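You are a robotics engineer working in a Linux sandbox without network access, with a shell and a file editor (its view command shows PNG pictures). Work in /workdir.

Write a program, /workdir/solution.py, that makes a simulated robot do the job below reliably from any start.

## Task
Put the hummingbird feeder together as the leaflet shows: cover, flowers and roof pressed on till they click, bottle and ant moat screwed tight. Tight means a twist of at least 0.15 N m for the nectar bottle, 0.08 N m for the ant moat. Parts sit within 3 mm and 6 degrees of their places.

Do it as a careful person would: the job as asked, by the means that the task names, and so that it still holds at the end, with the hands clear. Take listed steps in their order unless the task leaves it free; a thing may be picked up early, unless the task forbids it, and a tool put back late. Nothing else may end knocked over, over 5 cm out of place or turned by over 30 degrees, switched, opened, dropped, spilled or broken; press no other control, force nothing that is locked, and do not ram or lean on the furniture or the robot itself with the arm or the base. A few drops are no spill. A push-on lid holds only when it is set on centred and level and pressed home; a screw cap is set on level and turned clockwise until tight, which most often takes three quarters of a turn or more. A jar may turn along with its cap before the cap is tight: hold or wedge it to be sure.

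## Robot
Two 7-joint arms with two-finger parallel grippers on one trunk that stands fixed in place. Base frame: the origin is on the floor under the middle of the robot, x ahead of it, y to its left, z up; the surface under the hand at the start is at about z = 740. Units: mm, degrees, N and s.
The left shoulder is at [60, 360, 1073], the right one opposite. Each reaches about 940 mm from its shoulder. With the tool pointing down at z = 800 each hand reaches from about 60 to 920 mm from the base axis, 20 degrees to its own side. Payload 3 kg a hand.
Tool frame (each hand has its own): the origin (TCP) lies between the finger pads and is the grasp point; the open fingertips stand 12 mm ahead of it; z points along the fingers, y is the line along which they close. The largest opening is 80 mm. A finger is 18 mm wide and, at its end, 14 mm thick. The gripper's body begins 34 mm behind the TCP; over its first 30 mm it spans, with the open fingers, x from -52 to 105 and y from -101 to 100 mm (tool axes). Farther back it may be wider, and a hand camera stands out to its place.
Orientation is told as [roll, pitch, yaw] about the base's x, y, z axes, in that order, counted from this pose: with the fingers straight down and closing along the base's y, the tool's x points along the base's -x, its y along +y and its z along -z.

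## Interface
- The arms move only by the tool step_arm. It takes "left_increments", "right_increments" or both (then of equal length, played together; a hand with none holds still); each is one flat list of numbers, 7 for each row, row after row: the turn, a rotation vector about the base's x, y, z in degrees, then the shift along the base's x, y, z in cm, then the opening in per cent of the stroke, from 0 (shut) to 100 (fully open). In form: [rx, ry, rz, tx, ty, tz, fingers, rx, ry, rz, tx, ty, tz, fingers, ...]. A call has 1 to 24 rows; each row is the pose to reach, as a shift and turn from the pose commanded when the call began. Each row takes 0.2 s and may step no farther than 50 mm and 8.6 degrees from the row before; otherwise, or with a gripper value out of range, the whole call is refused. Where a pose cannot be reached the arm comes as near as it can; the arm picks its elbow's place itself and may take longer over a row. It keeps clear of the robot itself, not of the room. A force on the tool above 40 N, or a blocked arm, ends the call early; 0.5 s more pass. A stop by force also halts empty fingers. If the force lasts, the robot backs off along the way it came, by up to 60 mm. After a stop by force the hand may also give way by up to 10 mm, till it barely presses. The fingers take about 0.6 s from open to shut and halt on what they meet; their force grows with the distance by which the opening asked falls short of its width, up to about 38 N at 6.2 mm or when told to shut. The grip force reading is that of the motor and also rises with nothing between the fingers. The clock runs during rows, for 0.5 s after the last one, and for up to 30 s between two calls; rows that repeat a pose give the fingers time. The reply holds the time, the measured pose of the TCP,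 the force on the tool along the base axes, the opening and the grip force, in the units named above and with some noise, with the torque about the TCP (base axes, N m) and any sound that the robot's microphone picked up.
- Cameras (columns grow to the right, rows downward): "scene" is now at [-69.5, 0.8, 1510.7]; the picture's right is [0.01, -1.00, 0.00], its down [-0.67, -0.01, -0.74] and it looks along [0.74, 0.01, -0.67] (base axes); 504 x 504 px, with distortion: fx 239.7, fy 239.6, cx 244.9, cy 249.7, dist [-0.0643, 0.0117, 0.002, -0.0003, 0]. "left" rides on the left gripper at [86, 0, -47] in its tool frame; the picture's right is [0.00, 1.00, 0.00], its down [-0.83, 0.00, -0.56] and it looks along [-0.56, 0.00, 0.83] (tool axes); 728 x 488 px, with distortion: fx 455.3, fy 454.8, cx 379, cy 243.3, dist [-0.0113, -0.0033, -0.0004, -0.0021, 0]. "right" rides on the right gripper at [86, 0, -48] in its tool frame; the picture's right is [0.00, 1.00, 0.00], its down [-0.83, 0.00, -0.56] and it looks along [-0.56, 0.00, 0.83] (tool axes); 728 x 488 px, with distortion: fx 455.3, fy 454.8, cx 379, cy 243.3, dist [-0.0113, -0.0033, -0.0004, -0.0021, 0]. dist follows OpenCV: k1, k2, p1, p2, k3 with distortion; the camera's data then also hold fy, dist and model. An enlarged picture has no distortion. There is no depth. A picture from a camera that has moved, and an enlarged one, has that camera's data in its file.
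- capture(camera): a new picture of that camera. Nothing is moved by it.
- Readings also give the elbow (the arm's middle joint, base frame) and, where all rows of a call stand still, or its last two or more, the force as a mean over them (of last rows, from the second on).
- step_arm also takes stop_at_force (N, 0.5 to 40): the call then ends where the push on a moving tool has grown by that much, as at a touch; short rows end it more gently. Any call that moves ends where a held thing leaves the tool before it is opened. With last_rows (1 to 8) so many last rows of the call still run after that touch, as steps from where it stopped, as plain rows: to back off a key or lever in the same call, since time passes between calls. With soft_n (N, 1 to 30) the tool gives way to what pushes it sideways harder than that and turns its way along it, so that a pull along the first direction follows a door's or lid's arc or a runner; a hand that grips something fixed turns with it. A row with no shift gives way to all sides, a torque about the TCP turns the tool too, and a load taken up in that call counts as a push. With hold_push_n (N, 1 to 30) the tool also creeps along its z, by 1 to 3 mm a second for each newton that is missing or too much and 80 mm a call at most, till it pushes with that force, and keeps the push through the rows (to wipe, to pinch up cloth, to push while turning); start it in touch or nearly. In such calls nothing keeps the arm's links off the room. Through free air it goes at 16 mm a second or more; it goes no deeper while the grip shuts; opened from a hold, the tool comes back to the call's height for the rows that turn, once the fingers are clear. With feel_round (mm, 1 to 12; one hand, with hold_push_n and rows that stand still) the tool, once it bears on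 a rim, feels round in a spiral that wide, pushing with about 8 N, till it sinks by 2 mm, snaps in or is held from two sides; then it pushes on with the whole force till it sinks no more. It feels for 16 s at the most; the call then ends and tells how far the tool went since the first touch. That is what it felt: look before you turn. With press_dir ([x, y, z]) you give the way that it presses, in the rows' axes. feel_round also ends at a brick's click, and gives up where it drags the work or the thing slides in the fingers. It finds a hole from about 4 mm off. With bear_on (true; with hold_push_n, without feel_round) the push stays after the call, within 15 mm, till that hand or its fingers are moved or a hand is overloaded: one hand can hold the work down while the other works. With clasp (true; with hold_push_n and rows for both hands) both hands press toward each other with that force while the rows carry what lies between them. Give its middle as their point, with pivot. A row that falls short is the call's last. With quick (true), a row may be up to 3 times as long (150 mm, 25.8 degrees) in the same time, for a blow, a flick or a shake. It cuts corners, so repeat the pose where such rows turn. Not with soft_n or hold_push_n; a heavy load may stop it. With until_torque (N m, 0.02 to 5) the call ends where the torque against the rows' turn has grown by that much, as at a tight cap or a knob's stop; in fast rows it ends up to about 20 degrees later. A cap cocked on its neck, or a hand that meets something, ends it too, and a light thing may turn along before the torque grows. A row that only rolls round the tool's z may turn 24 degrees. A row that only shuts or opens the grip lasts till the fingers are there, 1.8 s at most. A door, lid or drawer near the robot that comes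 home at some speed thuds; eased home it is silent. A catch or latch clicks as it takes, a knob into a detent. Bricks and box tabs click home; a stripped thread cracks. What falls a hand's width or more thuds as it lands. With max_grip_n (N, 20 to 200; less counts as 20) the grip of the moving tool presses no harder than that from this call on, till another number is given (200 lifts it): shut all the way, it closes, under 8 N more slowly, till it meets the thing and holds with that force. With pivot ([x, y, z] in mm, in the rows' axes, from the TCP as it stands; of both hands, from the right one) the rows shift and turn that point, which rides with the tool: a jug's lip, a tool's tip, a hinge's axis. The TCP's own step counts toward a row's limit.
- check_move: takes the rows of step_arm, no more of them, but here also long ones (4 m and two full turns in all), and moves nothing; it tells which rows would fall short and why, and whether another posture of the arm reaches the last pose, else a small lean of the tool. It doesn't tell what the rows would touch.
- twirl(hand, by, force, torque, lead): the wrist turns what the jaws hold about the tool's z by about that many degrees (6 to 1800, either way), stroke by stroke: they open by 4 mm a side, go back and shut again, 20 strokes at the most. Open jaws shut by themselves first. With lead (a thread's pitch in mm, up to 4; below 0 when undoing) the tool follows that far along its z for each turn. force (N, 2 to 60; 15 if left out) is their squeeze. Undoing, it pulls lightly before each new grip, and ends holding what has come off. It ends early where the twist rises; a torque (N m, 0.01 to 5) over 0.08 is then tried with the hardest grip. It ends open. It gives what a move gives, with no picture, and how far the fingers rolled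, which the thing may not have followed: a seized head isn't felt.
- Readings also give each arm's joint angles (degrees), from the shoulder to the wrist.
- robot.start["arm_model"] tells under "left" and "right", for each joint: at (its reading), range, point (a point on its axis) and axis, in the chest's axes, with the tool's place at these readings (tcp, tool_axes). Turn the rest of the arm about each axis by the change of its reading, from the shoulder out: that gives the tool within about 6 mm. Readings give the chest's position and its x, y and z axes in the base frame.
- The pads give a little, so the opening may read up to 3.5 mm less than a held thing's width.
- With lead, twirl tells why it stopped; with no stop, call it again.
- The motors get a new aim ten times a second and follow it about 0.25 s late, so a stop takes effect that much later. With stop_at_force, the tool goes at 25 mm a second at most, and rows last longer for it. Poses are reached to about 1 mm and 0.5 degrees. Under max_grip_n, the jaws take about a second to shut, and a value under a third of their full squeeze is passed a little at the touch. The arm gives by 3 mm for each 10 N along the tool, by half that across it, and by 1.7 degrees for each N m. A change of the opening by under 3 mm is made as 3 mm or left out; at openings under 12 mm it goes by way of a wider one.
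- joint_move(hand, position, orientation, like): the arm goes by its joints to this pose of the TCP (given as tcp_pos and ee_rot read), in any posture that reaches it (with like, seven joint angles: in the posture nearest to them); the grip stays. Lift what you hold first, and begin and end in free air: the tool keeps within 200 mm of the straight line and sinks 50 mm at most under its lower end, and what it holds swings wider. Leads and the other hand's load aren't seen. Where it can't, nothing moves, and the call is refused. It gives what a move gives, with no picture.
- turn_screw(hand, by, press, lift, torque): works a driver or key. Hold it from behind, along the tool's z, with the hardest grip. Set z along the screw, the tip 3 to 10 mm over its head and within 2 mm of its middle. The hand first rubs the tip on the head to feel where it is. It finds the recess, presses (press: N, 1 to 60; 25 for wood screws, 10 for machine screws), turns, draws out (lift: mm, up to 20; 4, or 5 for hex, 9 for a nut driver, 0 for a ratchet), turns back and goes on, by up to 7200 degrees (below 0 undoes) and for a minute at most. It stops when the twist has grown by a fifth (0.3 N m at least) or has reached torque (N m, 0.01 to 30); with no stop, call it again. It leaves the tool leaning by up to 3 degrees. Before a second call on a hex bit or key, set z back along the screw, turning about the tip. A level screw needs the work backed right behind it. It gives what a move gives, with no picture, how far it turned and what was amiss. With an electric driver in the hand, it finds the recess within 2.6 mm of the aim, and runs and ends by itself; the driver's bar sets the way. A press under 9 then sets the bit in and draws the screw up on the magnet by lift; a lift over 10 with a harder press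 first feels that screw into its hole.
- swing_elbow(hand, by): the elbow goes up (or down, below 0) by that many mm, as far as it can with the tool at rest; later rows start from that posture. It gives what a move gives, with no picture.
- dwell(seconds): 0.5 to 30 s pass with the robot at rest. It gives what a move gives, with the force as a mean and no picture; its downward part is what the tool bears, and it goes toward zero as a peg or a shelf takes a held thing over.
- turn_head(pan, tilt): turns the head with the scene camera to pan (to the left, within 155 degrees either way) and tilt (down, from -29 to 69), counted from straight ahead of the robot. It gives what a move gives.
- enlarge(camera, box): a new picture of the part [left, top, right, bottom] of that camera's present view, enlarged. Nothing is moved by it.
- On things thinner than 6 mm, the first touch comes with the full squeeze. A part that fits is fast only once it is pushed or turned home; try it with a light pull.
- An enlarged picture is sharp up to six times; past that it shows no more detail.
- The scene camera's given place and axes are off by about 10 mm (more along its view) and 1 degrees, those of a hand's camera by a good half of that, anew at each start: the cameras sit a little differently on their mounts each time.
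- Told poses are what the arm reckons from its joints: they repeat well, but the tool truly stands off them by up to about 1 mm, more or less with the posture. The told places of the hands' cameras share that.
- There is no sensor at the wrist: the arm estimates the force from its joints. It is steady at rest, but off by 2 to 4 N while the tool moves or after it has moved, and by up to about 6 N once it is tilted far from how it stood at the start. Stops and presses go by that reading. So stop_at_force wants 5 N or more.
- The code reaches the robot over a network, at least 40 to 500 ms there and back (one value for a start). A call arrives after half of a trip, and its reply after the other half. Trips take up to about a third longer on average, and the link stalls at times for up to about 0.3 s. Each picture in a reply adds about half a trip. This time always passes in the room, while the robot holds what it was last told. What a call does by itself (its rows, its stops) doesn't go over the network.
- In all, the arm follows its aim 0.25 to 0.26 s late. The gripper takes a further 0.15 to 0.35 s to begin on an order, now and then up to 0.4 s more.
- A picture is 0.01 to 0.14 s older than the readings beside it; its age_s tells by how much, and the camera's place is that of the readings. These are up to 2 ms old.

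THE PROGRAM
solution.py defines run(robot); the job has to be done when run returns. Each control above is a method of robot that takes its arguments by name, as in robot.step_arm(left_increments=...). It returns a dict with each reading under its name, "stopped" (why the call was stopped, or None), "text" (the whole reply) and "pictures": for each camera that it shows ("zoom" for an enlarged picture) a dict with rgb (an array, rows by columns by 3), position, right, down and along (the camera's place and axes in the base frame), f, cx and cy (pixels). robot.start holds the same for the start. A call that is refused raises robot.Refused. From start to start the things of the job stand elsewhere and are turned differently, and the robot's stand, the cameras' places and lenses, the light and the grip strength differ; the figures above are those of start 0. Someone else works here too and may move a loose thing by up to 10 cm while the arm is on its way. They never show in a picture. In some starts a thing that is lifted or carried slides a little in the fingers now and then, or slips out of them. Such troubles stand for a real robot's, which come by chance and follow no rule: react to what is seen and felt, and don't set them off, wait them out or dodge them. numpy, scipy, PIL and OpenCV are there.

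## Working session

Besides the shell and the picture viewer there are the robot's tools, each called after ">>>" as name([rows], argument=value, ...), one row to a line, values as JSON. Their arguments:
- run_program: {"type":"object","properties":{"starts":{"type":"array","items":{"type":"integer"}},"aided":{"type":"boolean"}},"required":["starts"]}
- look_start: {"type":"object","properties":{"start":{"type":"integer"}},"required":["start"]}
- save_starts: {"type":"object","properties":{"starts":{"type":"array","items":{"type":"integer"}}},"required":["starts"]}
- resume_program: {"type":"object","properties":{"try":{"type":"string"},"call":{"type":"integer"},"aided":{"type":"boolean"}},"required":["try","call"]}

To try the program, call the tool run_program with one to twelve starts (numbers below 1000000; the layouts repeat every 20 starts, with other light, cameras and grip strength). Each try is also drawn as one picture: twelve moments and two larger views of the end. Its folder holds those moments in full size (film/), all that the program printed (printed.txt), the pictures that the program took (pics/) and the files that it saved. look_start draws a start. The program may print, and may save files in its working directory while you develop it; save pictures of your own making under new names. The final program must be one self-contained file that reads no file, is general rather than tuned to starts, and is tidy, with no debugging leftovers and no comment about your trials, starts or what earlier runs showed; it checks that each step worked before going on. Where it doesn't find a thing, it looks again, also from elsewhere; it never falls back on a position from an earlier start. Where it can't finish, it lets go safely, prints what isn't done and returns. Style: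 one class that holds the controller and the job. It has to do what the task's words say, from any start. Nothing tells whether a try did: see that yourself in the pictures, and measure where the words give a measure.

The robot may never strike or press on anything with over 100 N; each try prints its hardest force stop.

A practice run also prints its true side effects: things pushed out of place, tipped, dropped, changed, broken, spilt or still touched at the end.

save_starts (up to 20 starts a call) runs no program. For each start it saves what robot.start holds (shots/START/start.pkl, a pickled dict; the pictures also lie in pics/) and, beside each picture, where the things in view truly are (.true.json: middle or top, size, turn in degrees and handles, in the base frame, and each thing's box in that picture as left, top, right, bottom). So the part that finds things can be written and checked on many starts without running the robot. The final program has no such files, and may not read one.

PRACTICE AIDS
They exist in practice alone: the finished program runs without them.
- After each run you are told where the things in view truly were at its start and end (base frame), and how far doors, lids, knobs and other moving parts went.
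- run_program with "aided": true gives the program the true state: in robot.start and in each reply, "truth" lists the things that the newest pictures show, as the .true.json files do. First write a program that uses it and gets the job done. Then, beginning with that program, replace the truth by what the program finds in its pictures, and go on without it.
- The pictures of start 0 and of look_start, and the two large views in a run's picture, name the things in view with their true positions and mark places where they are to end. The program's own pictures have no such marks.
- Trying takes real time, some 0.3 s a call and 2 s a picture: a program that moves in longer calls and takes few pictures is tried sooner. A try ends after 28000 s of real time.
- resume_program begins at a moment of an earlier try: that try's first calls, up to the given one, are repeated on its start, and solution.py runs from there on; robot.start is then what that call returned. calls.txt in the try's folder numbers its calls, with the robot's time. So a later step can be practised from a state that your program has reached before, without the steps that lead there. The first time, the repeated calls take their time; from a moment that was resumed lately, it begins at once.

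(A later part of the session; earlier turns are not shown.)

```bash
cd /workdir && sed -n 1,520p src/e_job.py
```

```text
# ----------------------------------------------------------------------- job

PARKED = {"left": tool_pose((380, 600, 1050)), "right": tool_pose((380, -520, 1050))}
LOOKOUTS = [
    {"left": tool_pose((450, 400, 1150)), "right": tool_pose((360, -140, 1150))},
    {"left": tool_pose((560, 250, 1130), -90), "right": tool_pose((520, -260, 1130), 90)},
    {"left": tool_pose((540, 520, 1120), -160), "right": tool_pose((560, 0, 1120), 170)},
]
CALIBRATION = [(-130, (0, 0, 130), 0), (-45, (-30, 40, 190), 0), (45, (0, -40, 130), 15),
               (130, (0, 0, 130), 0), (130, (-50, 0, 170), -15)]
LEVELS = TABLE + np.array([0, 4, 12, 42])  # the table, the trays, the blocks on them, the cover
SEEN = 0.5  # the least merit at which a picture counts as showing a thing
GLIMPSED = 0.4  # the same for a thing that is just where it is expected
ATTEMPTS = 10
NUDGES = [0 * UP, 0 * UP, *around(2.2, 6)[[0, 3, 1, 4, 2, 5]]]
PRESSES = (8, 12, 15, 18, 21, 24, 27, 30, 32, 32, 32)
LIGHT_PUSH = 6.0
# The feeder looks the same after each fifth of a turn. These strokes leave it in between, so that
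# it shows when it has turned along.
STROKE, LAST_STROKE = 180.0, 48.0


class FeederAssembly:
    """Drives the arms, keeps track of the things on the table and builds the feeder."""

    def __init__(self, robot):
        self.robot = robot
        self.readings = dict(robot.start)
        self.aim = {hand: self.tool(hand) for hand in SHOULDER}
        self.opening = dict.fromkeys(SHOULDER, 80.0)
        self.mounts = {hand: inverse(self.tool(hand)) @ told_pose(robot.start["pictures"][hand])
                       for hand in SHOULDER}
        self.calibrated = []
        self.hand = "right"
        self.sounds = ""
        self.popped = False
        self.things = []
        self.wanted = {kind: known.count for kind, known in THINGS.items()}
        self.misses = []
        self.leads = []
        self.blanks = []
        self.strayed = set()
        self.surveys = 0
        self.work = None
        self.grip = None
        self.site = None
        self.flowers = 0

    # -- moving

    def call(self, control, **arguments):
        reply = getattr(self.robot, control)(**arguments)
        self.readings.update(reply)
        self.sounds += f" {reply.get('heard') or ''}"
        self.popped |= "pop" in self.sounds
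        return reply

    def tool(self, hand=None):
        hand = hand or self.hand
        frame = pose(self.readings[f"{hand}_tcp_pos"])
        frame[:3, :3] = Rotation.from_euler("xyz", self.readings[f"{hand}_ee_rot"], True).as_matrix()
        return frame @ POINT_DOWN

    def play(self, poses, **options):
        """Send the poses to the working arm as rows; tells whether it went through them all."""
        hand = self.hand
        for first in range(0, len(poses), 21):
            rows = []
            for goal in poses[first:first + 21]:
                rows += [*turn_between(self.aim[hand], goal), *(goal - self.aim[hand])[:3, 3] / 10,
                         self.opening[hand] / 0.8]
            reply = self.call("step_arm", **{f"{hand}_increments": list(map(float, rows))}, **options)
            if reply["stopped"] or "out of reach" in reply["text"]:
                self.aim[hand] = self.tool()
                return False
            self.aim[hand] = goal
        return True

    def move(self, *goals, step=45.0):
        """Go through free air, then correct the reckoning of the commanded pose."""
        corners = [self.tool(), *goals]
        poses = [tool for start, end in zip(corners, goals)
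                 for tool in glide(self.hand, start, end, step)]
        if not self.play(poses):
            raise RuntimeError("the arm was stopped on its way")
        aim, tool = self.aim[self.hand], self.tool()
        shift, turn = (tool - aim)[:3, 3], turn_between(aim, tool)
        share = 1.0 if length(shift) > 1.3 or length(turn) > 0.9 else 0.3
        self.aim[self.hand] = pose(share * shift) @ swivelled(aim, share * turn)

    def lift(self, height):
        self.move(rise(height) @ self.tool(), step=15.0)

    def unwind(self):
        """If the shoulder is wound up near its stops, go high and swing it into its other posture."""
        hand, angles = self.hand, f"{self.hand}_joint angles"
        if max(abs(self.readings[angles][joint]) for joint in (0, 2)) < 135:
            return
        for _ in range(20):  # on a stop the arm gets on only little by little
            tool = self.tool()
            if self.play(glide(hand, tool, self.in_reach(rise(max(1060 - tool[2, 3], 0)) @ tool))):
                first, second, third, *rest = self.readings[angles]
                with suppress(self.robot.Refused):
                    self.call("joint_move", hand=hand, position=self.readings[f"{hand}_tcp_pos"],
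                              orientation=self.readings[f"{hand}_ee_rot"],
                              like=[wrapped(first + 180), -second, wrapped(third + 180), *rest])
                self.aim[hand] = self.tool()
                return

    def use(self, hand):
        """Make this the working hand, with the other out of its way."""
        if hand != self.hand:
            self.travel(PARKED[self.hand])
            self.hand = hand

    def boxes(self):
        if self.grip is None:
            return hand_boxes(self.opening[self.hand])
        return hand_boxes(PARTS[self.work.kind].width, carried(inverse(self.grip), self.work.shape.bulk))

    def obstacles(self, but=None):
        held = None if self.grip is None else self.work
        return np.vstack([np.zeros((0, 3))] + [carried(thing.pose, thing.shape.bulk) for thing
                                               in self.things if thing is not but and thing is not held])

    def travel(self, goal):
        """Go to the goal on the lowest way that clears everything."""
        self.unwind()
        start, boxes, points = self.tool(), self.boxes(), self.obstacles()
        far = length((goal - start)[:2, 3]) > 120 and self.grip is None
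        for level in np.arange(900 if far else min(start[2, 3], goal[2, 3], 1140), 1150, 12):
            corners = [rise(max(level - tool[2, 3], 0)) @ tool for tool in (start, goal)]
            cramped = min(glide(self.hand, *corners) or corners,
                          key=lambda tool: stretch_of(self.hand, tool))
            if stretch_of(self.hand, cramped) < 262:
                corners.insert(1, self.in_reach(cramped, 290))
            if all(clearance(tool, boxes, points, 16) > 15 for leg in zip(corners, corners[1:])
                   for tool in glide(self.hand, *leg, 20)):
                break
        self.move(*corners, goal)

    def in_reach(self, tool, least=270):
        """The pose shifted from or toward the shoulder until the arm is neither folded nor straight."""
        for _ in range(60):
            stretch = stretch_of(self.hand, tool)
            if not least < stretch < 695:
                tool = pose(outward_of(self.hand, tool) * (8 if stretch < 400 else -8)) @ tool
        return tool

    def feel(self, goal, step):
        """Creep to the goal until something is touched; gives the distance that is left."""
        for _ in range(2):
            start = self.tool()
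            if self.play(glide(self.hand, start, goal, step), stop_at_force=7):
                break
            if length((goal - self.tool())[:3, 3]) < 4.5:
                break
        return length((goal - self.tool())[:3, 3])

    def jaws(self, opening):
        self.opening[self.hand] = opening
        if not self.play([self.aim[self.hand]]):  # on a soft part they can overshoot: let them settle
            self.play([self.aim[self.hand]] * 4)

    def bear(self, rest, force):
        """Bear straight down with this force, from the resting pose at the tool's present height."""
        rest[2, 3] = self.tool()[2, 3]
        if not self.play([strained(self.hand, rest, force)] * 2):
            raise RuntimeError("the push was stopped")

    def stroke(self, force, turn):
        """Turn the held part clockwise along its thread, bearing down with this force."""
        rest, pitch = self.aim[self.hand].copy(), PARTS[self.work.kind].pitch
        self.bear(rest, 0.7 * force)
        self.bear(rest, force)
        poses = [rise(-pitch * angle / 360) @ swivelled(rest, -angle * UP)
                 for angle in np.linspace(0, turn, int(turn / 8.4) + 2)[1:]]
        if not self.play([strained(self.hand, tool, force) for tool in poses]):
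            raise RuntimeError("the turn was stopped")
        self.bear(poses[-1], 0)

    def holds(self):
        """Whether the part is in the fingers, by their gap and their force."""
        width, force = (self.readings[f"{self.hand}_{name}"] for name in ("grip_width", "grasp_force"))
        return force > 1 and width > 0.4 and abs(width - PARTS[self.work.kind].width) < 4

    def release(self):
        self.grip = None
        self.jaws(min(PARTS[self.work.kind].width + 9, PARTS[self.work.kind].openings[0]))

    # -- seeing

    def look(self):
        rows, columns = self.robot.start["pictures"][self.hand]["rgb"].shape[:2]
        picture = self.call("enlarge", camera=self.hand, box=[0, 0, columns, rows])["pictures"]["zoom"]
        if self.grip is not None:
            self.work.pose = self.tool() @ inverse(self.grip)
        return make_view(picture, self.tool(), self.mounts[self.hand],
                         self.readings[f"{self.hand}_grip_width"])

    def look_from(self, goal):
        """Take a picture from the nearest pose to the goal that is in reach and clear."""
        boxes, points, goal = self.boxes(), self.obstacles(), self.in_reach(goal)
        while clearance(goal, boxes, points) < 25 and goal[2, 3] < 1200:
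            goal = self.in_reach(rise(10) @ goal)
        self.travel(goal)
        return self.look()

    def look_at(self, place, height, twist=None):
        """Take a picture straight down on this place."""
        twist = np.clip(twist_of(self.hand, self.tool()), -125, 125) if twist is None else twist
        return self.look_from(tool_pose(place + height * UP, easy_yaw(self.hand, place) + twist)
                              @ pose((0.5 * height - 62, 0, 0)))

    def around_of(self, thing):
        """The other things that may hide a part of this one."""
        return [other for other in self.things if other is not thing and other.shape.solids
                and length((other.pose - thing.pose)[:2, 3]) < other.shape.girth + thing.shape.girth + 120]

    def loose(self, kind):
        return [thing for thing in self.things if thing.kind == kind and not thing.fitted]

    def fitted(self, kind):
        return next(thing for thing in self.things if thing.kind == kind and thing.fitted)

    def missing(self, kind):
        return self.wanted[kind] - sum(thing.kind == kind for thing in self.things)

    def tilts(self, kind):
        return THINGS[kind].tilts + THINGS[kind].leans * (kind in self.strayed)

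    def forget(self, thing):
        self.things = [other for other in self.things if other is not thing]
        self.leads.append(thing)

    def observe(self, thing, view, radius=12.0):
        """Find a loose thing again near its place; tells whether the view shows it."""
        others, centre = self.around_of(thing), middle(thing) * [1, 1, 0]
        frames = [pose(-centre) @ thing.pose]
        if thing.kind in PARTS:
            frames += rests(thing.kind, lowest(thing), self.tilts(thing.kind))
            if tilt_of(thing.pose) > 2:
                frames += [frames[0] @ spin(turn) for turn in turns_of(thing.shape) if turn]
        step = np.clip(thing.shape.radius / 20, 1.5, 4)
        found = recognise(thing, view, frames, centre + disc(radius, step), step,
                          resting_slack(thing.kind), others, tries=3)
        if found.merit < SEEN or lowest(found) < TABLE - 4 or not distinct(found, view, others):
            return False
        thing.pose, thing.merit = found.pose, found.merit
        self.refine(thing, [view])
        return True

    def refine(self, thing, views):
        """Fit closely, taking a nearly upright thing as upright and a flat one as on its level."""
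        slack = resting_slack(thing.kind)
        if tilt_of(thing.pose) < 5:
            thing.pose, slack[3:5] = uprighted(thing.pose), (0.01, 0.01)
            level = LEVELS[abs(LEVELS + 0.7 - thing.pose[2, 3]).argmin()]
            if thing.kind == "washer" and abs(level - thing.pose[2, 3]) < 5:
                sight = thing.pose[:3, 3] - views[-1].camera[:3, 3]
                thing.pose[:3, 3] += sight * (level - thing.pose[2, 3]) / sight[2]
                slack[2] = 0.01
        fit(thing, views, slack, self.around_of(thing), reach=1.5)

    def review(self, views, things, radius=12.0):
        """Check loose things in the view that shows each best, and forget those that are gone."""
        for thing in things:
            shares = [exposure(thing, view, self.around_of(thing)) for view in views]
            if not thing.fitted and max(shares) > 0.3:
                if not self.observe(thing, views[np.argmax(shares)], radius) and max(shares) > 0.7:
                    self.forget(thing)

    def discover(self, views, least):
        """Search the views for whatever is missing."""
        for rivals in [*([kind] for kind in PARTS), FURNISHINGS]:
            found = [thing for kind, view in product(rivals, views) if self.missing(kind)
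                     for thing in candidates(kind, view, TABLE + THINGS[kind].stand, self.tilts(kind),
                                             self.missing(kind) + 2, self.things)
                     if thing.merit >= least and distinct(thing, view, self.things)
                     and (thing.merit > 0.64 if kind in FURNISHINGS else exposure(thing, view) > 0.55)]
            for thing in sorted(found, key=lambda thing: tilt_of(thing.pose) / 900 - thing.merit):
                blanks = sum(length(middle(thing) - place) < 15 for place in self.blanks)
                if self.missing(thing.kind) and blanks < 2 and not self.overlaps(thing):
                    self.things.append(thing)

    def overlaps(self, thing):
        return any((other.kind in PARTS or other.fitted) == (thing.kind in PARTS)
                   and length((middle(other) - middle(thing))[:2])
                   < 0.65 * (other.shape.girth + thing.shape.girth) for other in self.things)

    def survey(self):
        """Look over the whole table with both hands, each time from other places."""
        lookouts, views = LOOKOUTS[self.surveys % len(LOOKOUTS)], []
        for hand in sorted(lookouts, key=lambda hand: hand != self.hand):
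            self.use(hand)
            self.opening[hand] = 80.0
            self.travel(lookouts[hand])
            views.append(self.look())
        self.surveys += 1
        self.review(views, list(self.things), 28.0)
        self.discover(views, SEEN)

    def take_stock(self):
        """Look closely at each side of the table, for what was doubtful from afar."""
        places = [middle(thing) for thing in self.things if thing.kind in PARTS and not thing.fitted]
        self.things = [thing for thing in self.things if thing.merit > 0.65 or thing.fitted]
        for hand in sorted(SHOULDER, key=lambda hand: hand != self.hand):
            side = [place for place in places if nearer_hand(place) == hand]
            if side:
                self.use(hand)
                views = [self.look_at((np.min(side, 0) + np.max(side, 0)) / 2, 300, 0)]
                self.review(views, [thing for thing in self.things
                                    if nearer_hand(middle(thing)) == hand], 28.0)
                self.discover(views, 0.55)

    def search(self, kind):
        """Look for a missing part on the feeder, round where it was last seen, then everywhere."""
        places = [middle(lead) * [1, 1, 0] + TABLE * UP for lead in self.leads if lead.kind == kind]
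        self.leads = [lead for lead in self.leads if lead.kind != kind]
        if places and self.missing(kind):
            self.strayed.add(kind)
        near = PARTS[kind].base and places and length(places[-1] - self.site) < 130
        for twist in (None, -70, 70):
            if self.missing(kind) and near:
                self.search_feeder(kind, twist)
        for place, twist in product(places[::-1][:2], (None, -90, 90)):
            if self.missing(kind):
                self.use(nearer_hand(place))
                self.discover([self.look_at(place, 240, twist)], 0.6)
        for twist in (-70, 70):
            if self.missing(kind) and PARTS[kind].base and not near and (places or not self.loose(kind)):
                self.search_feeder(kind, twist)
        for _ in LOOKOUTS:
            if not self.work and not self.loose(kind):
                self.survey()
        if not self.work and not self.loose(kind):
            raise RuntimeError(f"no {kind} is to be seen")

    def search_feeder(self, kind, twist):
        """Look for a missing part on the feeder, where it may even have fallen into its place."""
        part, seat = PARTS[kind], self.seat(kind)
        axis = self.fitted(part.base).pose[:3, 3]
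        view = self.look_at(np.r_[axis[:2], seat[2, 3] + SHAPES[kind].height], 150, twist)
        found = [body(kind, seat)]
        if not self.measure(found[0], view, 0):
            found = candidates(kind, view, seat[2, 3] + 4, self.tilts(kind), 3, self.things)
            found = [thing for thing in found if thing.merit > 0.62 and distinct(thing, view, self.things)
                     and length((middle(thing) - axis)[:2]) < 65]
        if found:
            thing = max(found, key=lambda thing: thing.merit)
            self.things.append(thing)
            x, y, z = (thing.pose - seat)[:3, 3]
            if np.hypot(x, y) < 3.5 and z < part.touch + 4 and tilt_of(thing.pose) < 10:
                self.work, thing.fitted = thing, True

    def calibrate(self, basin):
        """Work out how the working hand's camera sits on its mount, from views of the basin."""
        top, others = carried(basin.pose, 34 * UP), self.around_of(basin)
        basin.pose, views, shifts = pose((*top[:2], TABLE)), [], []
        self.opening[self.hand] = 80.0
        for twist, offset, pitch in CALIBRATION:
            views.append(self.look_from(pose(top) @ spin(easy_yaw(self.hand, top) + twist)
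                                        @ pose(turn=(0, pitch, 0)) @ tool_pose(offset)))
            frames = [rise(height) @ basin.pose for height in range(-33, 34, 3)]
            found = recognise(basin, views[-1], frames, disc(32, 2), 2, [5, 5, 4, 1, 1, 3], others)
            shifts.append((found.pose - basin.pose)[:3, 3])
            if found.merit < 0.6:
                self.forget(basin)
                raise RuntimeError("the basin is not where it was seen")
        mount = fit(basin, views, [10, 10, 0.1, 0.01, 0.01, 3], others, reach=2, shifts=shifts)
        if min(merit(basin, view, others) for view in views) < 0.6:
            self.forget(basin)
            raise RuntimeError("the views of the basin do not agree")
        self.mounts[self.hand] = self.mounts[self.hand] @ mount
        self.calibrated.append(self.hand)

    def locate_feeder(self, kind, view, radius=8.0):
        """Measure one fitted part and shift the whole feeder with it; tells whether it is seen."""
        thing = self.fitted(kind)
        others, place = self.around_of(thing), thing.pose[:3, 3] * [1, 1, 0]
        if radius > 20:
            others = [other for other in others if not other.fitted]
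        turns = turns_of(thing.shape) if radius > 20 or not thing.shape.period else range(-36, 36, 3)
        frames = [pose(-place) @ thing.pose @ spin(turn) for turn in turns]
        step = max(1.5, radius / 40)
        found = recognise(thing, view, frames, place + disc(radius, step), step,
                          [4, 4, 0.1, 0.01, 0.01, 4], others, tries=1)
        seen = found.merit >= (GLIMPSED if length(middle(found) - middle(thing)) < 5 else SEEN)
        if seen:
            change = found.pose @ inverse(thing.pose)
            change[2, 3] = 0
            for other in self.things:
                if other.fitted:
                    other.pose = change @ other.pose
        return seen

    def find_feeder(self, kind, view):
        """Make sure of the feeder's place, looking round for it if this view does not show it."""
        kind = "cover" if kind == "bottle" else kind  # the bottle is see-through
        blind = self.grip is not None and exposure(self.fitted(kind), view, [self.work]) < 0.05
        if blind or self.locate_feeder(kind, view):  # a part that is held aslant can block the view
            return True
        for twist in (None, -90, 90):
            view = self.look_at(middle(self.fitted(kind)), 260, twist)
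            if self.locate_feeder(kind, view, 120.0):
                return False
        raise RuntimeError("the feeder is not to be seen")

    def locate_held(self, view):
        """Measure how the part sits in the fingers; tells whether the view shows it there.

        One view gives no depth, so a part is taken to have slid along the fingers, if at all,
        and a flat one at their tips across them.
        """
        work, tool = self.work, self.tool()
        if PARTS[work.kind].rim:
            turns = [(0, 0, swivel) for swivel in range(-8, 9, 2)]
            shifts, slack = disc(2.5, 1.25) @ tool[:3, [0, 2, 1]].T, [1.5, 0.7, 1.5, 0.4, 0.6, 3]
        elif PARTS[work.kind].squeeze:
            turns = [(0, 0, 0)]
            shifts, slack = np.outer(np.arange(-6, 7), tool[:3, 0]), [3, 0.15, 0.2, 0.1, 0.2, 3]
        else:
            turns = [(0, 0, 0)]
            shifts, slack = np.outer(np.arange(-2, 12), tool[:3, 2]), [0.15, 0.15, 3, 0.1, 0.2, 3]
        spins = range(-36, 36, 6) if work.kind == "flower" else [0]
        frames = [tool @ pose(turn=turn) @ inverse(self.grip) @ spin(angle)
                  for turn, angle in product(turns, spins)]
        found = recognise(work, view, frames, shifts, 1.25, slack, axes=tool, tries=3)
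        blur = 2.3 if PARTS[work.kind].squeeze else 0  # a soft part is squeezed out of round
        if found.merit >= 0.3 and length(middle(found) - middle(work)) >= blur:
            work.pose, self.grip = found.pose, inverse(found.pose) @ tool
        return found.merit >= 0.3

    # -- handling

    def seat(self, kind):
        """Where the part belongs."""
        part = PARTS[kind]
        if part.base is None:
            return pose(self.site)
        offset = PORTS[self.flowers] if kind == "flower" else 0 * UP
        return self.fitted(part.base).pose @ pose(offset + part.seat * UP)

    def plan_pick(self, things, hands):
        """The cheapest way for one of the hands to take one of the things and set it on."""
        options, best, placings = [], SimpleNamespace(cost=np.inf), {}
        for thing, hand in product(things, hands):
            for grip, cost in grips(thing):
                tool = thing.pose @ grip
                if all(reachable(hand, at) for at in (tool, tool @ rise(-110), rise(120) @ tool)):
                    cost += abs(twist_of(hand, tool)) / 90 + stretch_of(hand, tool) / 100
                    cost += length(turn_between(self.tool(), tool)) / 60 if hand == self.hand else 3
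                    cost += 2 * (tilt_of(thing.pose) > 8 or thing.pose[2, 3] > TABLE + 5.5)
                    cost += 12 * sum(likeness(tool, miss) for miss in self.misses)
                    options += [SimpleNamespace(cost=cost + 2 * k, thing=thing, hand=hand, tool=tool,
                                                grip=grip, opening=opening)
                                for k, opening in enumerate(PARTS[thing.kind].openings)]
        points = {id(thing): self.obstacles(thing) for thing in things}
        for option in sorted(options, key=lambda option: option.cost):
            thing, boxes = option.thing, hand_boxes(option.opening)
            own = carried(thing.pose, thing.shape.bulk)
            for cloud, bonus in ((points[id(thing)], 0), (own, 2.5)):
                if option.cost < best.cost:
                    option.cost += tightness(bonus + min(clearance(option.tool @ rise(-back), boxes,
                                                                   cloud, 5) for back in (0, 15, 35)))
            if option.cost < best.cost:
                key = option.hand, *option.grip[2].round(1)
                if key not in placings:
                    placings[key] = placing(option.hand, thing.kind, option.grip, self.seat(thing.kind),
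                                            points[id(thing)]).cost
                option.cost += min(placings[key], 40)
                best = min(best, option, key=lambda option: option.cost)
        if best.cost == np.inf:
            for thing in things:
                self.forget(thing)
            raise RuntimeError(f"there is no way to take hold of the {things[0].kind}")
        return best

    def fetch(self, kind):
        """Go to a loose part, look at it from high and from low, and lift it."""
        plan, views = self.plan_pick(self.loose(kind), self.calibrated), []
        thing = plan.thing
        self.use(plan.hand)
        for standoff in (110, 35, 35, 35):
            self.opening[self.hand] = plan.opening
            self.travel(plan.tool @ rise(-standoff))
            views.append(self.look())
            before = middle(thing)
            if not self.observe(thing, views[-1], 26.0 if standoff > 50 else 12.0):
                self.forget(thing)
                self.blanks.append(before)
                raise RuntimeError(f"the {kind} is not where it was seen")
            if standoff > 50:
                known = len(self.things)
                self.review(views, [other for other in self.things if other is not thing and length(
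                    (other.pose - thing.pose)[:2, 3]) < other.shape.girth + 110])
                if len(self.things) < known:
                    self.discover(views, 0.6)
            elif length(middle(thing) - before) < 2.5:
                self.refine(thing, views[-2:])
            plan = self.plan_pick([thing], [self.hand])
            above = plan.tool @ rise(-35)
            if length((above - self.tool())[:3, 3]) < 9 and length(turn_between(above, self.tool())) < 10:
                break
        else:
            if length(middle(thing) - before) > 4:
                raise RuntimeError(f"the {kind} does not keep still")
            self.travel(above)
        self.opening[self.hand], self.sounds = plan.opening, ""
        self.misses.append(plan.tool)
        self.move(above, plan.tool @ rise(-25))
        if self.feel(plan.tool, 4) > 2.5:
            raise RuntimeError(f"the fingers met something at the {kind}")
        self.work = thing
        self.jaws(PARTS[kind].squeeze)
        self.grip = inverse(thing.pose) @ self.tool()
        self.grip = pose(self.grip[:3, 1] * self.off_centre()) @ self.grip
        if self.holds():
            self.lift(30)
        if not self.holds():
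```

```bash
cd /workdir && sed -n 520,820p src/e_job.py; cat src/a_geom.py
```

```text
        if not self.holds():
            raise RuntimeError(f"the fingers did not get the {kind}")
        self.misses = []

    def off_centre(self):
        """How far along the closing line the jaws have drawn the part to their middle."""
        part, side = PARTS[self.work.kind], self.grip[:3, 3] @ self.grip[:3, 1]
        centre = np.sign(side) * (84.1 if self.work.kind == "ring" else part.rim)
        return centre + part.grip * self.grip[2, 1] - side

    def hover(self):
        """Carry the held part over its place and measure both; gives the tool's pose at home."""
        kind, part = self.work.kind, PARTS[self.work.kind]
        over, near = rise(part.entry + (85 if part.rim else 45)), None
        for _ in range(4):
            plan = placing(self.hand, kind, self.grip, self.seat(kind), self.obstacles(), near)
            if plan.cost > 35:
                break
            shift = (over @ plan.tool - self.tool())[:3, 3]
            if near is not None and length(shift) < 14 and length(turn_between(near, plan.tool)) < 12:
                self.move(over @ plan.tool)
                return plan.tool
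            self.travel(over @ plan.tool)
            near = self.tool()
            if part.base:
                if not self.holds():
                    raise RuntimeError(f"the {kind} has slipped out")
                view = self.look()
                self.locate_held(view)
                if not self.find_feeder(part.base, view):
                    near = None
        self.put_down()
        raise RuntimeError(f"the {kind} needs another grip")

    def deliver(self):
        """Lower the held part until it rests on its place, probing round if it meets a rim."""
        work, part = self.work, PARTS[self.work.kind]
        for nudge in NUDGES:
            tool = self.hover()
            tool = pose(spin(bearing(tool[:3, 0]))[:3, :3] @ nudge) @ tool
            self.move(rise(part.entry + 4) @ tool, step=20.0)
            height = self.feel(rise(part.touch - 2.5) @ tool, 2) + part.touch - 2.5
            work.pose = self.tool() @ inverse(self.grip)
            if not part.squeeze and not self.holds():
                raise RuntimeError(f"the {work.kind} has slipped out")
            limit = (part.touch + part.entry) / 2 if part.base else np.inf
            if height > limit and self.locate_held(self.look()):  # it may have slid in the fingers
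                height = (work.pose - self.seat(work.kind))[2, 3]
            if height <= limit:
                work.fitted = True
                return
            self.lift(20)
        self.put_down()
        raise RuntimeError(f"the {work.kind} stops {height:.1f} mm over its place")

    def measure(self, work, view, gap):
        """Find the part on its place, at most gap above it; tells whether the view shows it there."""
        seat = self.seat(work.kind)
        frames = [rise(height) @ seat @ spin(turn) for height in np.arange(0, gap + 1, 2.0)
                  for turn in turns_of(work.shape)]
        found = recognise(work, view, frames, disc(6, 1), 1.2, [3, 3, 2, 2, 2, 6],
                          self.around_of(work), tries=3)
        x, y, z = (found.pose - seat)[:3, 3]
        if found.merit < GLIMPSED or np.hypot(x, y) > 3 or z > gap + 3 or tilt_of(found.pose) > 6 + gap:
            return False
        work.pose = seat @ rise(z if gap else 0) @ spin(bearing((inverse(seat) @ found.pose)[:3, 0]))
        return True

    def inspect(self, gap=0.0, view=None):
        """Check that the part is on its place, at most gap above it, from up to three sides."""
        work, part = self.work, PARTS[self.work.kind]
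        for twist in (None, -80, 80):
            top = carried(self.seat(work.kind), work.shape.height * UP)
            view = view or self.look_at(top, 170 if part.rim else 105, twist)
            if (self.find_feeder(work.kind if part.hides else part.base, view)
                    and self.measure(work, view, gap)):
                return
            view = None
        if "snap" not in self.sounds:  # what has clicked in must not be pulled at again
            work.fitted = False
            raise RuntimeError(f"the {work.kind} is not on its place")

    def take_hold(self, yaw):
        """Come down on the part that stands on its place and shut the fingers on it."""
        part = PARTS[self.work.kind]
        tool = tool_pose(carried(self.work.pose, (part.grip + part.depths[0]) * UP), yaw)
        self.opening[self.hand] = part.openings[0]
        self.travel(rise(45) @ tool)
        if self.feel(tool, 5) > 2.5:
            raise RuntimeError(f"the fingers met something at the {self.work.kind}")
        self.jaws(0.0)
        self.grip = inverse(self.work.pose) @ self.tool()
        if not self.holds():
            raise RuntimeError(f"the fingers did not get the {self.work.kind}")

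    def click(self):
        """Press on the part with the fingertips, ever harder, until it is heard to snap in."""
        work, part = self.work, PARTS[self.work.kind]
        crown = carried(work.pose, part.crown * UP)
        tool = tool_pose(crown + 12.5 * UP, easy_yaw(self.hand, crown) + twist_of(self.hand, self.tool()))
        self.opening[self.hand] = part.straddle
        self.move(rise(40) @ tool, rise(15) @ tool)
        self.feel(rise(-3) @ tool, 2)
        rest = self.aim[self.hand].copy()
        for force in PRESSES:
            if "snap" not in self.sounds and (self.tool() - tool)[2, 3] > -7:
                self.bear(rest, force)
        self.bear(rest, 0)
        self.leave()
        self.opening[self.hand] = 40.0
        if "snap" not in self.sounds:
            raise RuntimeError(f"the {work.kind} does not click")
        work.pose[2, 3] = self.seat(work.kind)[2, 3]

    def put_down(self):
        """Set the held part on a free spot of the table, as upright as the grip allows."""
        work, choices = self.work, []
        spot, boxes = self.free_spot(work, [self.hand]), hand_boxes(PARTS[work.kind].width + 9)
        for twist, pitch in product(range(-90, 91, 15), range(-48, 49, 3)):
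            tool = tool_pose(spot, easy_yaw(self.hand, spot) + twist) @ pose(turn=(0, pitch, 0))
            bulk = carried(tool @ inverse(self.grip), work.shape.bulk)
            tool = pose(spot - (*bulk[:, :2].mean(0), bulk[:, 2].min())) @ tool
            frame = tool @ inverse(self.grip)
            cost = tilt_of(frame)
            if work.kind == "bottle" and cost > 7:  # it would topple: lay it where it is easy to take
                heading = easy_yaw(self.hand, spot) + MIDDLE_TWIST[self.hand]
                cost = 20 + abs(cost - 90) + abs(wrapped(bearing(frame[:3, 2]) - heading)) / 5
            if reachable(self.hand, tool):
                cost += abs(twist) / 30 + tightness(clearance(tool, boxes, self.obstacles(), 5) + 3)
                choices.append((cost, tool))
        if not choices:
            raise RuntimeError(f"there is no way to put the {work.kind} down")
        tool = min(choices, key=lambda choice: choice[0])[1]
        self.travel(rise(25) @ tool)
        self.feel(rise(-2) @ tool, 3)
        work.pose = self.tool() @ inverse(self.grip)
        self.leave()
        self.forget(work)
        self.work = None

    def leave(self):
        if self.grip is not None:
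            self.release()
        self.lift(45)

    # -- the steps

    def free_spot(self, thing, hands):
        """A spot on the table with room round it that these hands reach well."""
        points, shoulders = self.obstacles(thing), [SHOULDER[hand] for hand in hands]
        spots = np.stack(np.meshgrid(np.arange(430, 700, 10.0), np.arange(-400, 500, 10.0), [TABLE]),
                         -1).reshape(-1, 3)
        room = [cKDTree(np.vstack([points[points[:, 2] > level, :2], [(0, 9999)]])).query(spots[:, :2])[0]
                - need for level, need in ((0, 95), (TABLE + 75, 140))]
        reach = [730 - length((spots - shoulder)[:, :2]) for shoulder in shoulders]
        near = [length((spots - shoulder)[:, :2]) - 350 for shoulder in shoulders]
        margin = np.minimum(np.min(room + reach + near, axis=0), 55)
        return spots[np.argmax(margin - 0.03 * length(spots - (480, 60, TABLE)))]

    def stand_basin(self, kind):
        """Stand the basin where both hands reach it, and calibrate their cameras on it."""
        if self.work is None:
            self.search(kind)
            basin = self.loose(kind)[0]
            if not self.calibrated:
                self.use(nearer_hand(middle(basin)))
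                self.calibrate(basin)
            self.site = self.free_spot(basin, SHOULDER)
            if length(basin.pose[:3, 3] - self.site) > 15:
                self.fetch(kind)
        if self.grip is not None:
            self.deliver()
            self.work.fitted = False
            self.leave()
        basin, self.work = self.loose(kind)[0], None
        for hand in SHOULDER:
            if hand not in self.calibrated:
                self.use(hand)
                self.calibrate(basin)
        basin.fitted = True
        self.take_stock()

    def set_on(self, kind):
        """Bring the part to its place, unless it is there already."""
        if self.work is None:
            self.search(kind)
        if self.work is None:
            self.fetch(kind)
        if not self.work.fitted:
            self.deliver()

    def lay_in(self, kind):
        self.set_on(kind)
        self.leave()
        self.inspect()

    def press_on(self, kind):
        """Let go of the part on its place, so that it can centre itself, and press it home."""
        self.set_on(kind)
        self.leave()
        self.inspect(gap=4)
        if "snap" not in self.sounds:
            self.click()
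            self.inspect()

    def plug_in(self, kind):
        """Press a flower into the next port; from then on it counts as a part of the cover."""
        self.press_on(kind)
        self.things = [thing for thing in self.things if thing is not self.work]
        self.flowers += 1
        self.wanted[kind] -= 1
        self.fitted("cover").shape = COVERS[self.flowers]

    def screw_on(self, kind):
        """Turn the part clockwise until it takes the whole feeder round with it, under a firm push.

        The push sets the twist at which the basin slips on the table: about 0.01 N m for each
        newton, which comes to about one and a half times what is asked. Until the part is seated
        the push is kept light, so that the feeder can follow the hand without straining its catches.
        """
        self.set_on(kind)
        self.leave()
        work, part, turn, firm, push = self.work, PARTS[kind], 0, False, LIGHT_PUSH
        for _ in range(18):
            place = carried(work.pose, (part.grip + part.depths[0]) * UP)
            yaw = easy_yaw(self.hand, place) + STROKE / 2
            self.opening[self.hand] = part.openings[0]
            self.travel(tool_pose(place + 50 * UP, yaw))
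            view, before = self.look(), self.fitted("cover").pose
            if not self.find_feeder("cover", view):
                turn = 0
                continue
            along = turn and abs(turn_between(before, self.fitted("cover").pose)[2]) > 12
            self.inspect(part.touch + 2, view)
            seated = along and (work.pose - self.seat(kind))[2, 3] < 3.5
            if seated and firm:
                return
            if (along or firm) and not seated:
                push = min(push + 2, part.push)
            self.take_hold(yaw)
            firm, turn = seated, LAST_STROKE if seated else STROKE
            self.stroke(part.push if firm else push, turn)
            self.leave()
        raise RuntimeError(f"the {kind} does not get tight")

    def recover(self):
        """After a mishap: draw back, keeping hold only of a loose part that is well in the fingers."""
        work = self.work
        if work is not None and (work.fitted or self.grip is None or not self.holds()):
            if self.grip is not None and not work.fitted:
                work.pose = self.tool() @ inverse(self.grip)
            self.grip = None
            if not work.fitted:
                self.forget(work)
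                self.work = None
            self.jaws(max(self.readings[f"{self.hand}_grip_width"], PARTS[work.kind].openings[0]))
        self.unwind()
        if self.tool()[2, 3] < 1040:
            self.lift(40)

    def withdraw(self, _):
        """Set down whatever is still held and take the hand away."""
        if self.work is not None:
            self.recover()
        if self.grip is not None:
            self.put_down()
        self.travel(PARKED[self.hand])

    def carry_out(self, step, kind=None):
        """Do one step, recovering from mishaps; tells whether it got done."""
        self.sounds = ""
        for attempt in range(ATTEMPTS):
            try:
                if attempt:
                    self.recover()
                step(kind)
                self.work = None
                return True
            except Exception as trouble:  # whatever it is, the hands must not be left in the work
                print(f"Mishap: {trouble}.")
        return False

    def run(self):
        steps = [(self.stand_basin, "basin"), (self.lay_in, "ring"), (self.press_on, "cover"),
                 *[(self.plug_in, "flower")] * 5, (self.lay_in, "washer"), (self.screw_on, "bottle"),
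                 (self.press_on, "roof"), (self.screw_on, "moat")]
        while steps and self.carry_out(*steps[0]):
            steps.pop(0)
        self.carry_out(self.withdraw)
        if self.popped:
            print("Not done: a part that had clicked in was heard to come loose again.")
        if steps:
            print("Not done: " + ", ".join(kind for _, kind in steps) + ".")
        if not steps and not self.popped:
            print("The feeder is assembled.")


def run(robot):
    FeederAssembly(robot).run()
"""Put the hummingbird feeder together with two arms and their hand cameras.

Lengths are in mm and angles in degrees. A pose is a 4 x 4 matrix in the base
frame; a part's own frame has its origin under its foot and z along its axis.
"""
from contextlib import suppress
from copy import copy
from itertools import product
from types import SimpleNamespace

import cv2
import numpy as np
from scipy.spatial import cKDTree
from scipy.spatial.transform import Rotation

# ------------------------------------------------------------------ geometry

UP = np.array([0.0, 0.0, 1.0])
POINT_DOWN = np.diag([-1.0, 1.0, -1.0, 1.0])
TABLE = 740.0
SHOULDER = {"left": np.array([60.0, 360.0, 1073.0]), "right": np.array([60.0, -360.0, 1073.0])}
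MIDDLE_TWIST = {"left": -45.0, "right": 45.0}


def pose(place=(0, 0, 0), turn=(0, 0, 0)):
    """The pose with this origin and this rotation vector."""
    result = np.eye(4)
    result[:3, :3] = Rotation.from_rotvec(turn, degrees=True).as_matrix()
    result[:3, 3] = place
    return result


def spin(angle):
    return pose(turn=(0, 0, angle))


def rise(height):
    return pose((0, 0, height))


def tool_pose(place, yaw=0.0, lean=(0, 0, 0)):
    return pose(place, lean) @ spin(yaw) @ POINT_DOWN


def inverse(frame):
    return np.linalg.inv(frame)


def swivelled(frame, turn):
    """The frame turned about its own origin by this rotation vector in base axes."""
    return pose(frame[:3, 3], turn) @ pose(-frame[:3, 3]) @ frame


def carried(frame, points):
    return np.asarray(points, float) @ frame[:3, :3].T + frame[:3, 3]


def length(vectors):
    return np.linalg.norm(vectors, axis=-1)


def unit(vectors):
    return vectors / np.maximum(length(vectors), 1e-9)[..., None]


def wrapped(angle, period=360.0):
    return (angle + period / 2) % period - period / 2


def bearing(vector):
    return np.degrees(np.arctan2(vector[1], vector[0]))


def lean_of(axis):
    """The shortest turn that takes the vertical to this axis."""
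    return unit(np.cross(UP, axis)) * np.degrees(np.arccos(np.clip(axis[2], -1, 1)))


def tilt_of(frame):
    return np.degrees(np.arccos(np.clip(frame[2, 2], -1, 1)))


def turn_between(first, second):
    return Rotation.from_matrix(second[:3, :3] @ first[:3, :3].T).as_rotvec(degrees=True)


def around(radius, count, height=0.0):
    angles = np.linspace(0, 2 * np.pi, count, endpoint=False)
    return np.c_[radius * np.cos(angles), radius * np.sin(angles), np.full(count, height)]
```

```bash
cd /workdir && cat runs/047_start129/printed.txt | cut -c1-220 | tail -70; cat dev/debug.py; cat dev/resume.sh; cat dev/inject.sh; cat dev/build.sh
```

```text
Mishap: the flower is not where it was seen.
Mishap: the flower needs another grip.
Mishap: the arm was stopped on its way.
Mishap: the arm was stopped on its way.
Mishap: the arm was stopped on its way.
Mishap: the arm was stopped on its way.
Mishap: the arm was stopped on its way.
Mishap: the arm was stopped on its way.
Mishap: the arm was stopped on its way.
Mishap: the arm was stopped on its way.
Mishap: the arm was stopped on its way.
Mishap: the arm was stopped on its way.
Mishap: the arm was stopped on its way.
Mishap: the arm was stopped on its way.
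Mishap: the arm was stopped on its way.
Mishap: the arm was stopped on its way.
Mishap: the arm was stopped on its way.
Mishap: the arm was stopped on its way.
Mishap: the arm was stopped on its way.
Mishap: the arm was stopped on its way.
Mishap: the arm was stopped on its way.
Not done: flower, washer, bottle, roof, moat.


# ---- development logging
import time as _time, pickle as _pickle, traceback as _tb, functools as _ft, os as _os
np.set_printoptions(suppress=True, linewidth=220, precision=1)
_LOG = open('log.txt', 'w'); _S = SimpleNamespace(job=None, n=0, calls=0, view=None, depth=0, truth=[], t0=_time.process_time())
_os.makedirs('v', exist_ok=True)
_NAME = {'basin': 'feeder basin', 'ring': 'perch ring', 'washer': 'neck washer', 'cover': 'feeder cover', 'crown': 'feeder cover', 'flower': 'feeder flower', 'bottle': 'nectar bottle', 'roof': 'copper roof', 'moat': 'ant moat'}
_H = {'basin': 34, 'ring': 11, 'washer': 5, 'cover': 36, 'crown': 36, 'flower': 24, 'bottle': 128, 'roof': 46, 'moat': 62}
def _log(*a):
    print('%6.1f c%d' % (_S.job.readings['time'], _S.calls), ' ' * _S.depth, *a, file=_LOG, flush=True)
def _desc(t):
    s = '%s %s T%.1f y%.0f m%.2f' % (t.kind, t.pose[:3, 3], tilt_of(t.pose), bearing(t.pose[:3, 0]), t.merit)
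    c = [o for o in _S.truth if o['name'] == _NAME.get(t.kind)]
    if c:
        p = carried(t.pose, UP * _H[t.kind] / 2); o = min(c, key=lambda o: length(p - o['centre']))
        s += ' ERR %s trueT%d y%d' % (p - o['centre'], o['tilt'], o['yaw'])
    return s
def _flush():
    if _S.view is None: return
    v, rgb, n = _S.view; _S.view = None
    im = rgb.copy(); im[v.free == 0] //= 2
    for t in _S.job.things:
        px = project(v, middle(t))[0]
        if not (-300 < px[0] < 1000 and -300 < px[1] < 800): continue
        for x, y in project(v, contour(t, v, _S.job.around_of(t) if t.kind in PARTS else [])[0])[0]:
            if 0 < x < 728 and 0 < y < 488: cv2.circle(im, (int(x * 8), int(y * 8)), 5, (0, 255, 0) if t is not _S.job.work else (0, 255, 255), -1, cv2.LINE_AA, 3)
    cv2.putText(im, str(n), (5, 22), 0, .8, (255, 255, 255), 2)
    cv2.imwrite('v/%03d.jpg' % n, im[..., ::-1], [1, 88])
def _state(j):
    cp = lambda t: dict(kind=t.kind, work=t is j.work, pose=t.pose.copy(), fitted=t.fitted, merit=t.merit)
    return dict(things=[cp(t) for t in j.things], leads=[cp(t) for t in j.leads], **{k: _pickle.loads(_pickle.dumps(v)) for k, v in vars(j).items() if k not in ('robot', 'readings', 'things', 'work', 'leads', 'carry_out')})
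_call = FeederAssembly.call
def _call2(self, control, **kw):
    _flush()
    r = _call(self, control, **kw); _S.calls += 1; h = self.hand
    t = r.get('truth')
    if t: _S.truth = t['things'] if isinstance(t, dict) else t
    if t and self.grip is not None and control == 'step_arm':
        w = self.work; c = [o for o in _S.truth if o['name'] == _NAME[w.kind]]; tool = self.tool()
        if c:
            o = min(c, key=lambda o: length(tool[:3, 3] - o['centre'])); p = carried(inverse(tool), o['centre'])
            if getattr(_S, 'w', None) is not w or length(p - _S.p) > 1.6 or abs(o['tilt'] - _S.tl) > 1.5:
                _log('INHAND', w.kind, 'true', p, 'believed', carried(inverse(self.grip), UP * _H[w.kind] / 2), 'tilt', o['tilt'], 'slant%.0f z%.0f' % (slant_of(tool), tool[2, 3])); _S.w, _S.p, _S.tl = w, p, o['tilt']
    _S.reply = r
    if control == 'joint_move': _log('JOINTS joint_move', r[h + '_joint angles'])
    if control == 'step_arm':
        o = {k: v for k, v in kw.items() if 'incr' not in k}
        extra = [l[:260] for l in r['text'].split('\n') if not l.startswith(('left_', 'right_', 'time', 'chest', 'head', 'left joints', 'right joints', 'stops so', 'truth'))]
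        if o or extra or len(kw[h + '_increments']) == 7 or (self.work and self.work.fitted and self.grip is not None and len(kw[h + '_increments']) > 30):
            _log('ARM', h, o, r[h + '_tcp_pos'], r[h + '_ee_rot'], 'F', r[h + '_wrist_force'], 'M', r[h + '_moment'], 'w', r[h + '_grip_width'], [e.replace('the force on the tool changed by as much as was asked; the commanded pose now lies on the row\'s line, as far along as the tool got', 'touch') for e in extra])
        j = r[h + '_joint angles']
        if abs(j[0]) > 135 or abs(j[2]) > 135 or abs(j[6] + 45) > 152 or abs(j[4]) > 150 or j[5] < -27 or j[5] > 168 or j[3] > 168: _log('JOINTS', j)
    return r
FeederAssembly.call = _call2
_look = FeederAssembly.look
def _look2(self):
    v = _look(self); _S.n += 1; pic = _S.reply['pictures']['zoom']
    _S.view = v, pic['rgb'], _S.n
    _pickle.dump(dict(pic={**pic, 'rgb': cv2.imencode('.png', pic['rgb'])[1]}, tool=self.tool(), width=self.readings[self.hand + '_grip_width'], truth=_S.truth, state=_state(self)), open('v/%03d.pkl' % _S.n, 'wb'))
    _log('LOOK', _S.n, self.hand, self.tool()[:3, 3], 'tw%.0f sl%.0f' % (twist_of(self.hand, self.tool()), slant_of(self.tool())), 'j7', self.readings[self.hand + '_joint angles'][6], 'cpu%.0f' % (_time.process_time() - _S.t0))
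    return v
FeederAssembly.look = _look2
def _wrap(name, after=None, before=None):
    f = getattr(FeederAssembly, name)
    def g(self, *a, **k):
        if before: before(self, *a)
        _S.depth += 1
        try: r = f(self, *a, **k)
        except Exception as e:
            if not getattr(e, 'logged', 0): _log('RAISE', name, repr(e)); e.logged = 1
            if not isinstance(e, RuntimeError): _tb.print_exc(file=_LOG)
            raise
        finally: _S.depth -= 1
        if after: after(self, r, *a)
        return r
    setattr(FeederAssembly, name, g)
def _step(s, step, *a):
    _log('=====', step.__name__, *a); _pickle.dump(_state(s), open('v/state_c%d.pkl' % _S.calls, 'wb'))
_wrap('carry_out', before=_step)
_wrap('observe', lambda s, r, t, *a: _log('observe', r, _desc(t)))
_wrap('discover', lambda s, r, *a: [_log('new', _desc(t)) for t in s.things if id(t) not in _S.old], lambda s, *a: setattr(_S, 'old', [id(t) for t in s.things]))
_wrap('calibrate', lambda s, r, t: _log('mount', s.mounts[s.hand][:3, 3], _desc(t)))
_wrap('locate_feeder', lambda s, r, k, *a: _log('feeder', r, _desc(s.fitted(k)), 'merit %.2f' % _S.last.merit))
_wrap('locate_held', lambda s, r, *a: _log('held', r, 'm%.2f' % _S.last.merit, _desc(s.work), 'change', (_S.g @ inverse(s.grip))[:3, 3], turn_between(np.eye(4), _S.g @ inverse(s.grip))), lambda s, *a: setattr(_S, 'g', s.grip) or setattr(_S, 'g', s.grip))
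_wrap('plan_pick', lambda s, r, *a: _log('plan', r.hand, _desc(r.thing), 'cost%.1f open%.0f slant%.0f pitch%.0f gz%.1f tw%.0f' % (r.cost, r.opening, slant_of(r.tool), slant_of(r.grip), r.grip[2, 3], twist_of(r.hand, r.tool))))
_wrap('measure', lambda s, r, w, *a: _log('measure', r, (_S.last.pose - s.seat(w.kind))[:3, 3], _desc(_S.last)))
_wrap('free_spot', lambda s, r, *a: _log('site', r))
_wrap('forget', lambda s, r, t: _log('FORGET', _desc(t)))
_wrap('deliver', lambda s, r, *a: _log('delivered', _desc(s.work), 'over seat', (s.work.pose - s.seat(s.work.kind))[:3, 3]))
for _n in ('inspect', 'hover', 'fetch', 'put_down', 'recover', 'search', 'click', 'move', 'take_hold'): _wrap(_n)
_wrap('bear', lambda s, r, rest, f: _log('bear', f, 'd', (s.tool() - rest)[:3, 3], 'F', _S.reply[s.hand + '_wrist_force'], 'M', _S.reply[s.hand + '_moment'], _S.reply.get('heard') or ''))
_wrap('search_feeder', lambda s, r, k, t: _log('search_feeder', [_desc(t) for t in s.things if t.kind == k]))
_recognise = recognise
def recognise(*a, **k):
    _S.last = _recognise(*a, **k); return _S.last
def run(robot):
    if 'RESUME' in globals(): robot.start['pictures'] = {h: dict(rgb=np.zeros((488, 728, 3)), right=(1, 0, 0), down=(0, 1, 0), along=(0, 0, 1), position=(0, 0, 0)) for h in SHOULDER}
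    j = _S.job = FeederAssembly(robot)
    try: _go(j)
    finally: _flush()
def _go(j):
    if 'RESUME' not in globals(): j.run()
    else:
        st = RESUME
        for k, v in st.items():
            if k not in ('things', 'leads'): setattr(j, k, v)
        for key in ('things', 'leads'):
            for d in st[key]:
                t = body(d['kind'], d['pose']); t.fitted = d['fitted']; t.merit = d['merit']; getattr(j, key).append(t)
                if t.kind == 'cover': t.shape = COVERS[j.flowers]
                if d['work']: j.work = t
        skip = [sum(t.fitted and t is not j.work for t in j.things) + j.flowers]
        _co = j.carry_out
        def co(step, *a):
            skip[0] -= 1
            return True if skip[0] >= 0 else _co(step, *a)
        j.carry_out = co
        j.run()
#!/bin/bash
# dev/resume.sh RUN_DIR CALL : builds solution.py that goes on from the step that began at that call
cd /workdir; dev/build.sh
python3 - "$1" "$2" <<'P'
import sys,base64
b=open('runs/%s/v/state_c%s.pkl'%(sys.argv[1],sys.argv[2]),'rb').read()
open('solution.py','a').write('\nimport base64\nRESUME=_pickle.loads(base64.b64decode(%r))\n'%base64.b64encode(b))
P
#!/bin/bash
# dev/inject.sh "{start: {kind: height}}" : append drop injections (development only) to solution.py
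cd /workdir; python3 - "$1" <<'P' >> solution.py
import sys,pickle
plan=eval(sys.argv[1]); table={}
for s,v in plan.items():
    st=pickle.load(open(f'shots/{s}/start.pkl','rb')); table[tuple(st['left_tcp_pos'])]=v
print('_INJ =',table)
print('''
_fetch = FeederAssembly.fetch
def _fetch2(self, kind):
    _fetch(self, kind)
    todo = next((v for k, v in _INJ.items() if length(np.subtract(k, self.robot.start['left_tcp_pos'])) < 1), {})
    if kind in todo:
        h, d, a = todo.pop(kind); _log('INJECT drop', kind, h, d, a)
        up = rise(h) @ self.tool(); way = spin(a)[:3, :3] @ unit((self.site - up[:3, 3]) * [1, 1, 0])
        self.move(up, pose(d * way) @ up)
        keep = self.opening[self.hand]
        self.jaws(min(80, PARTS[kind].width + 8)); self.play([self.aim[self.hand]] * 4); self.jaws(keep)
        raise RuntimeError('injected drop')
FeederAssembly.fetch = _fetch2
''')
P
#!/bin/bash
cd /workdir; cat src/[a-e]_*.py > solution.py
[ "$1" = final ] || cat dev/debug.py >> solution.py
python3 -c "
import ast;ast.parse(open('/workdir/solution.py').read())"; wc -l solution.py
```

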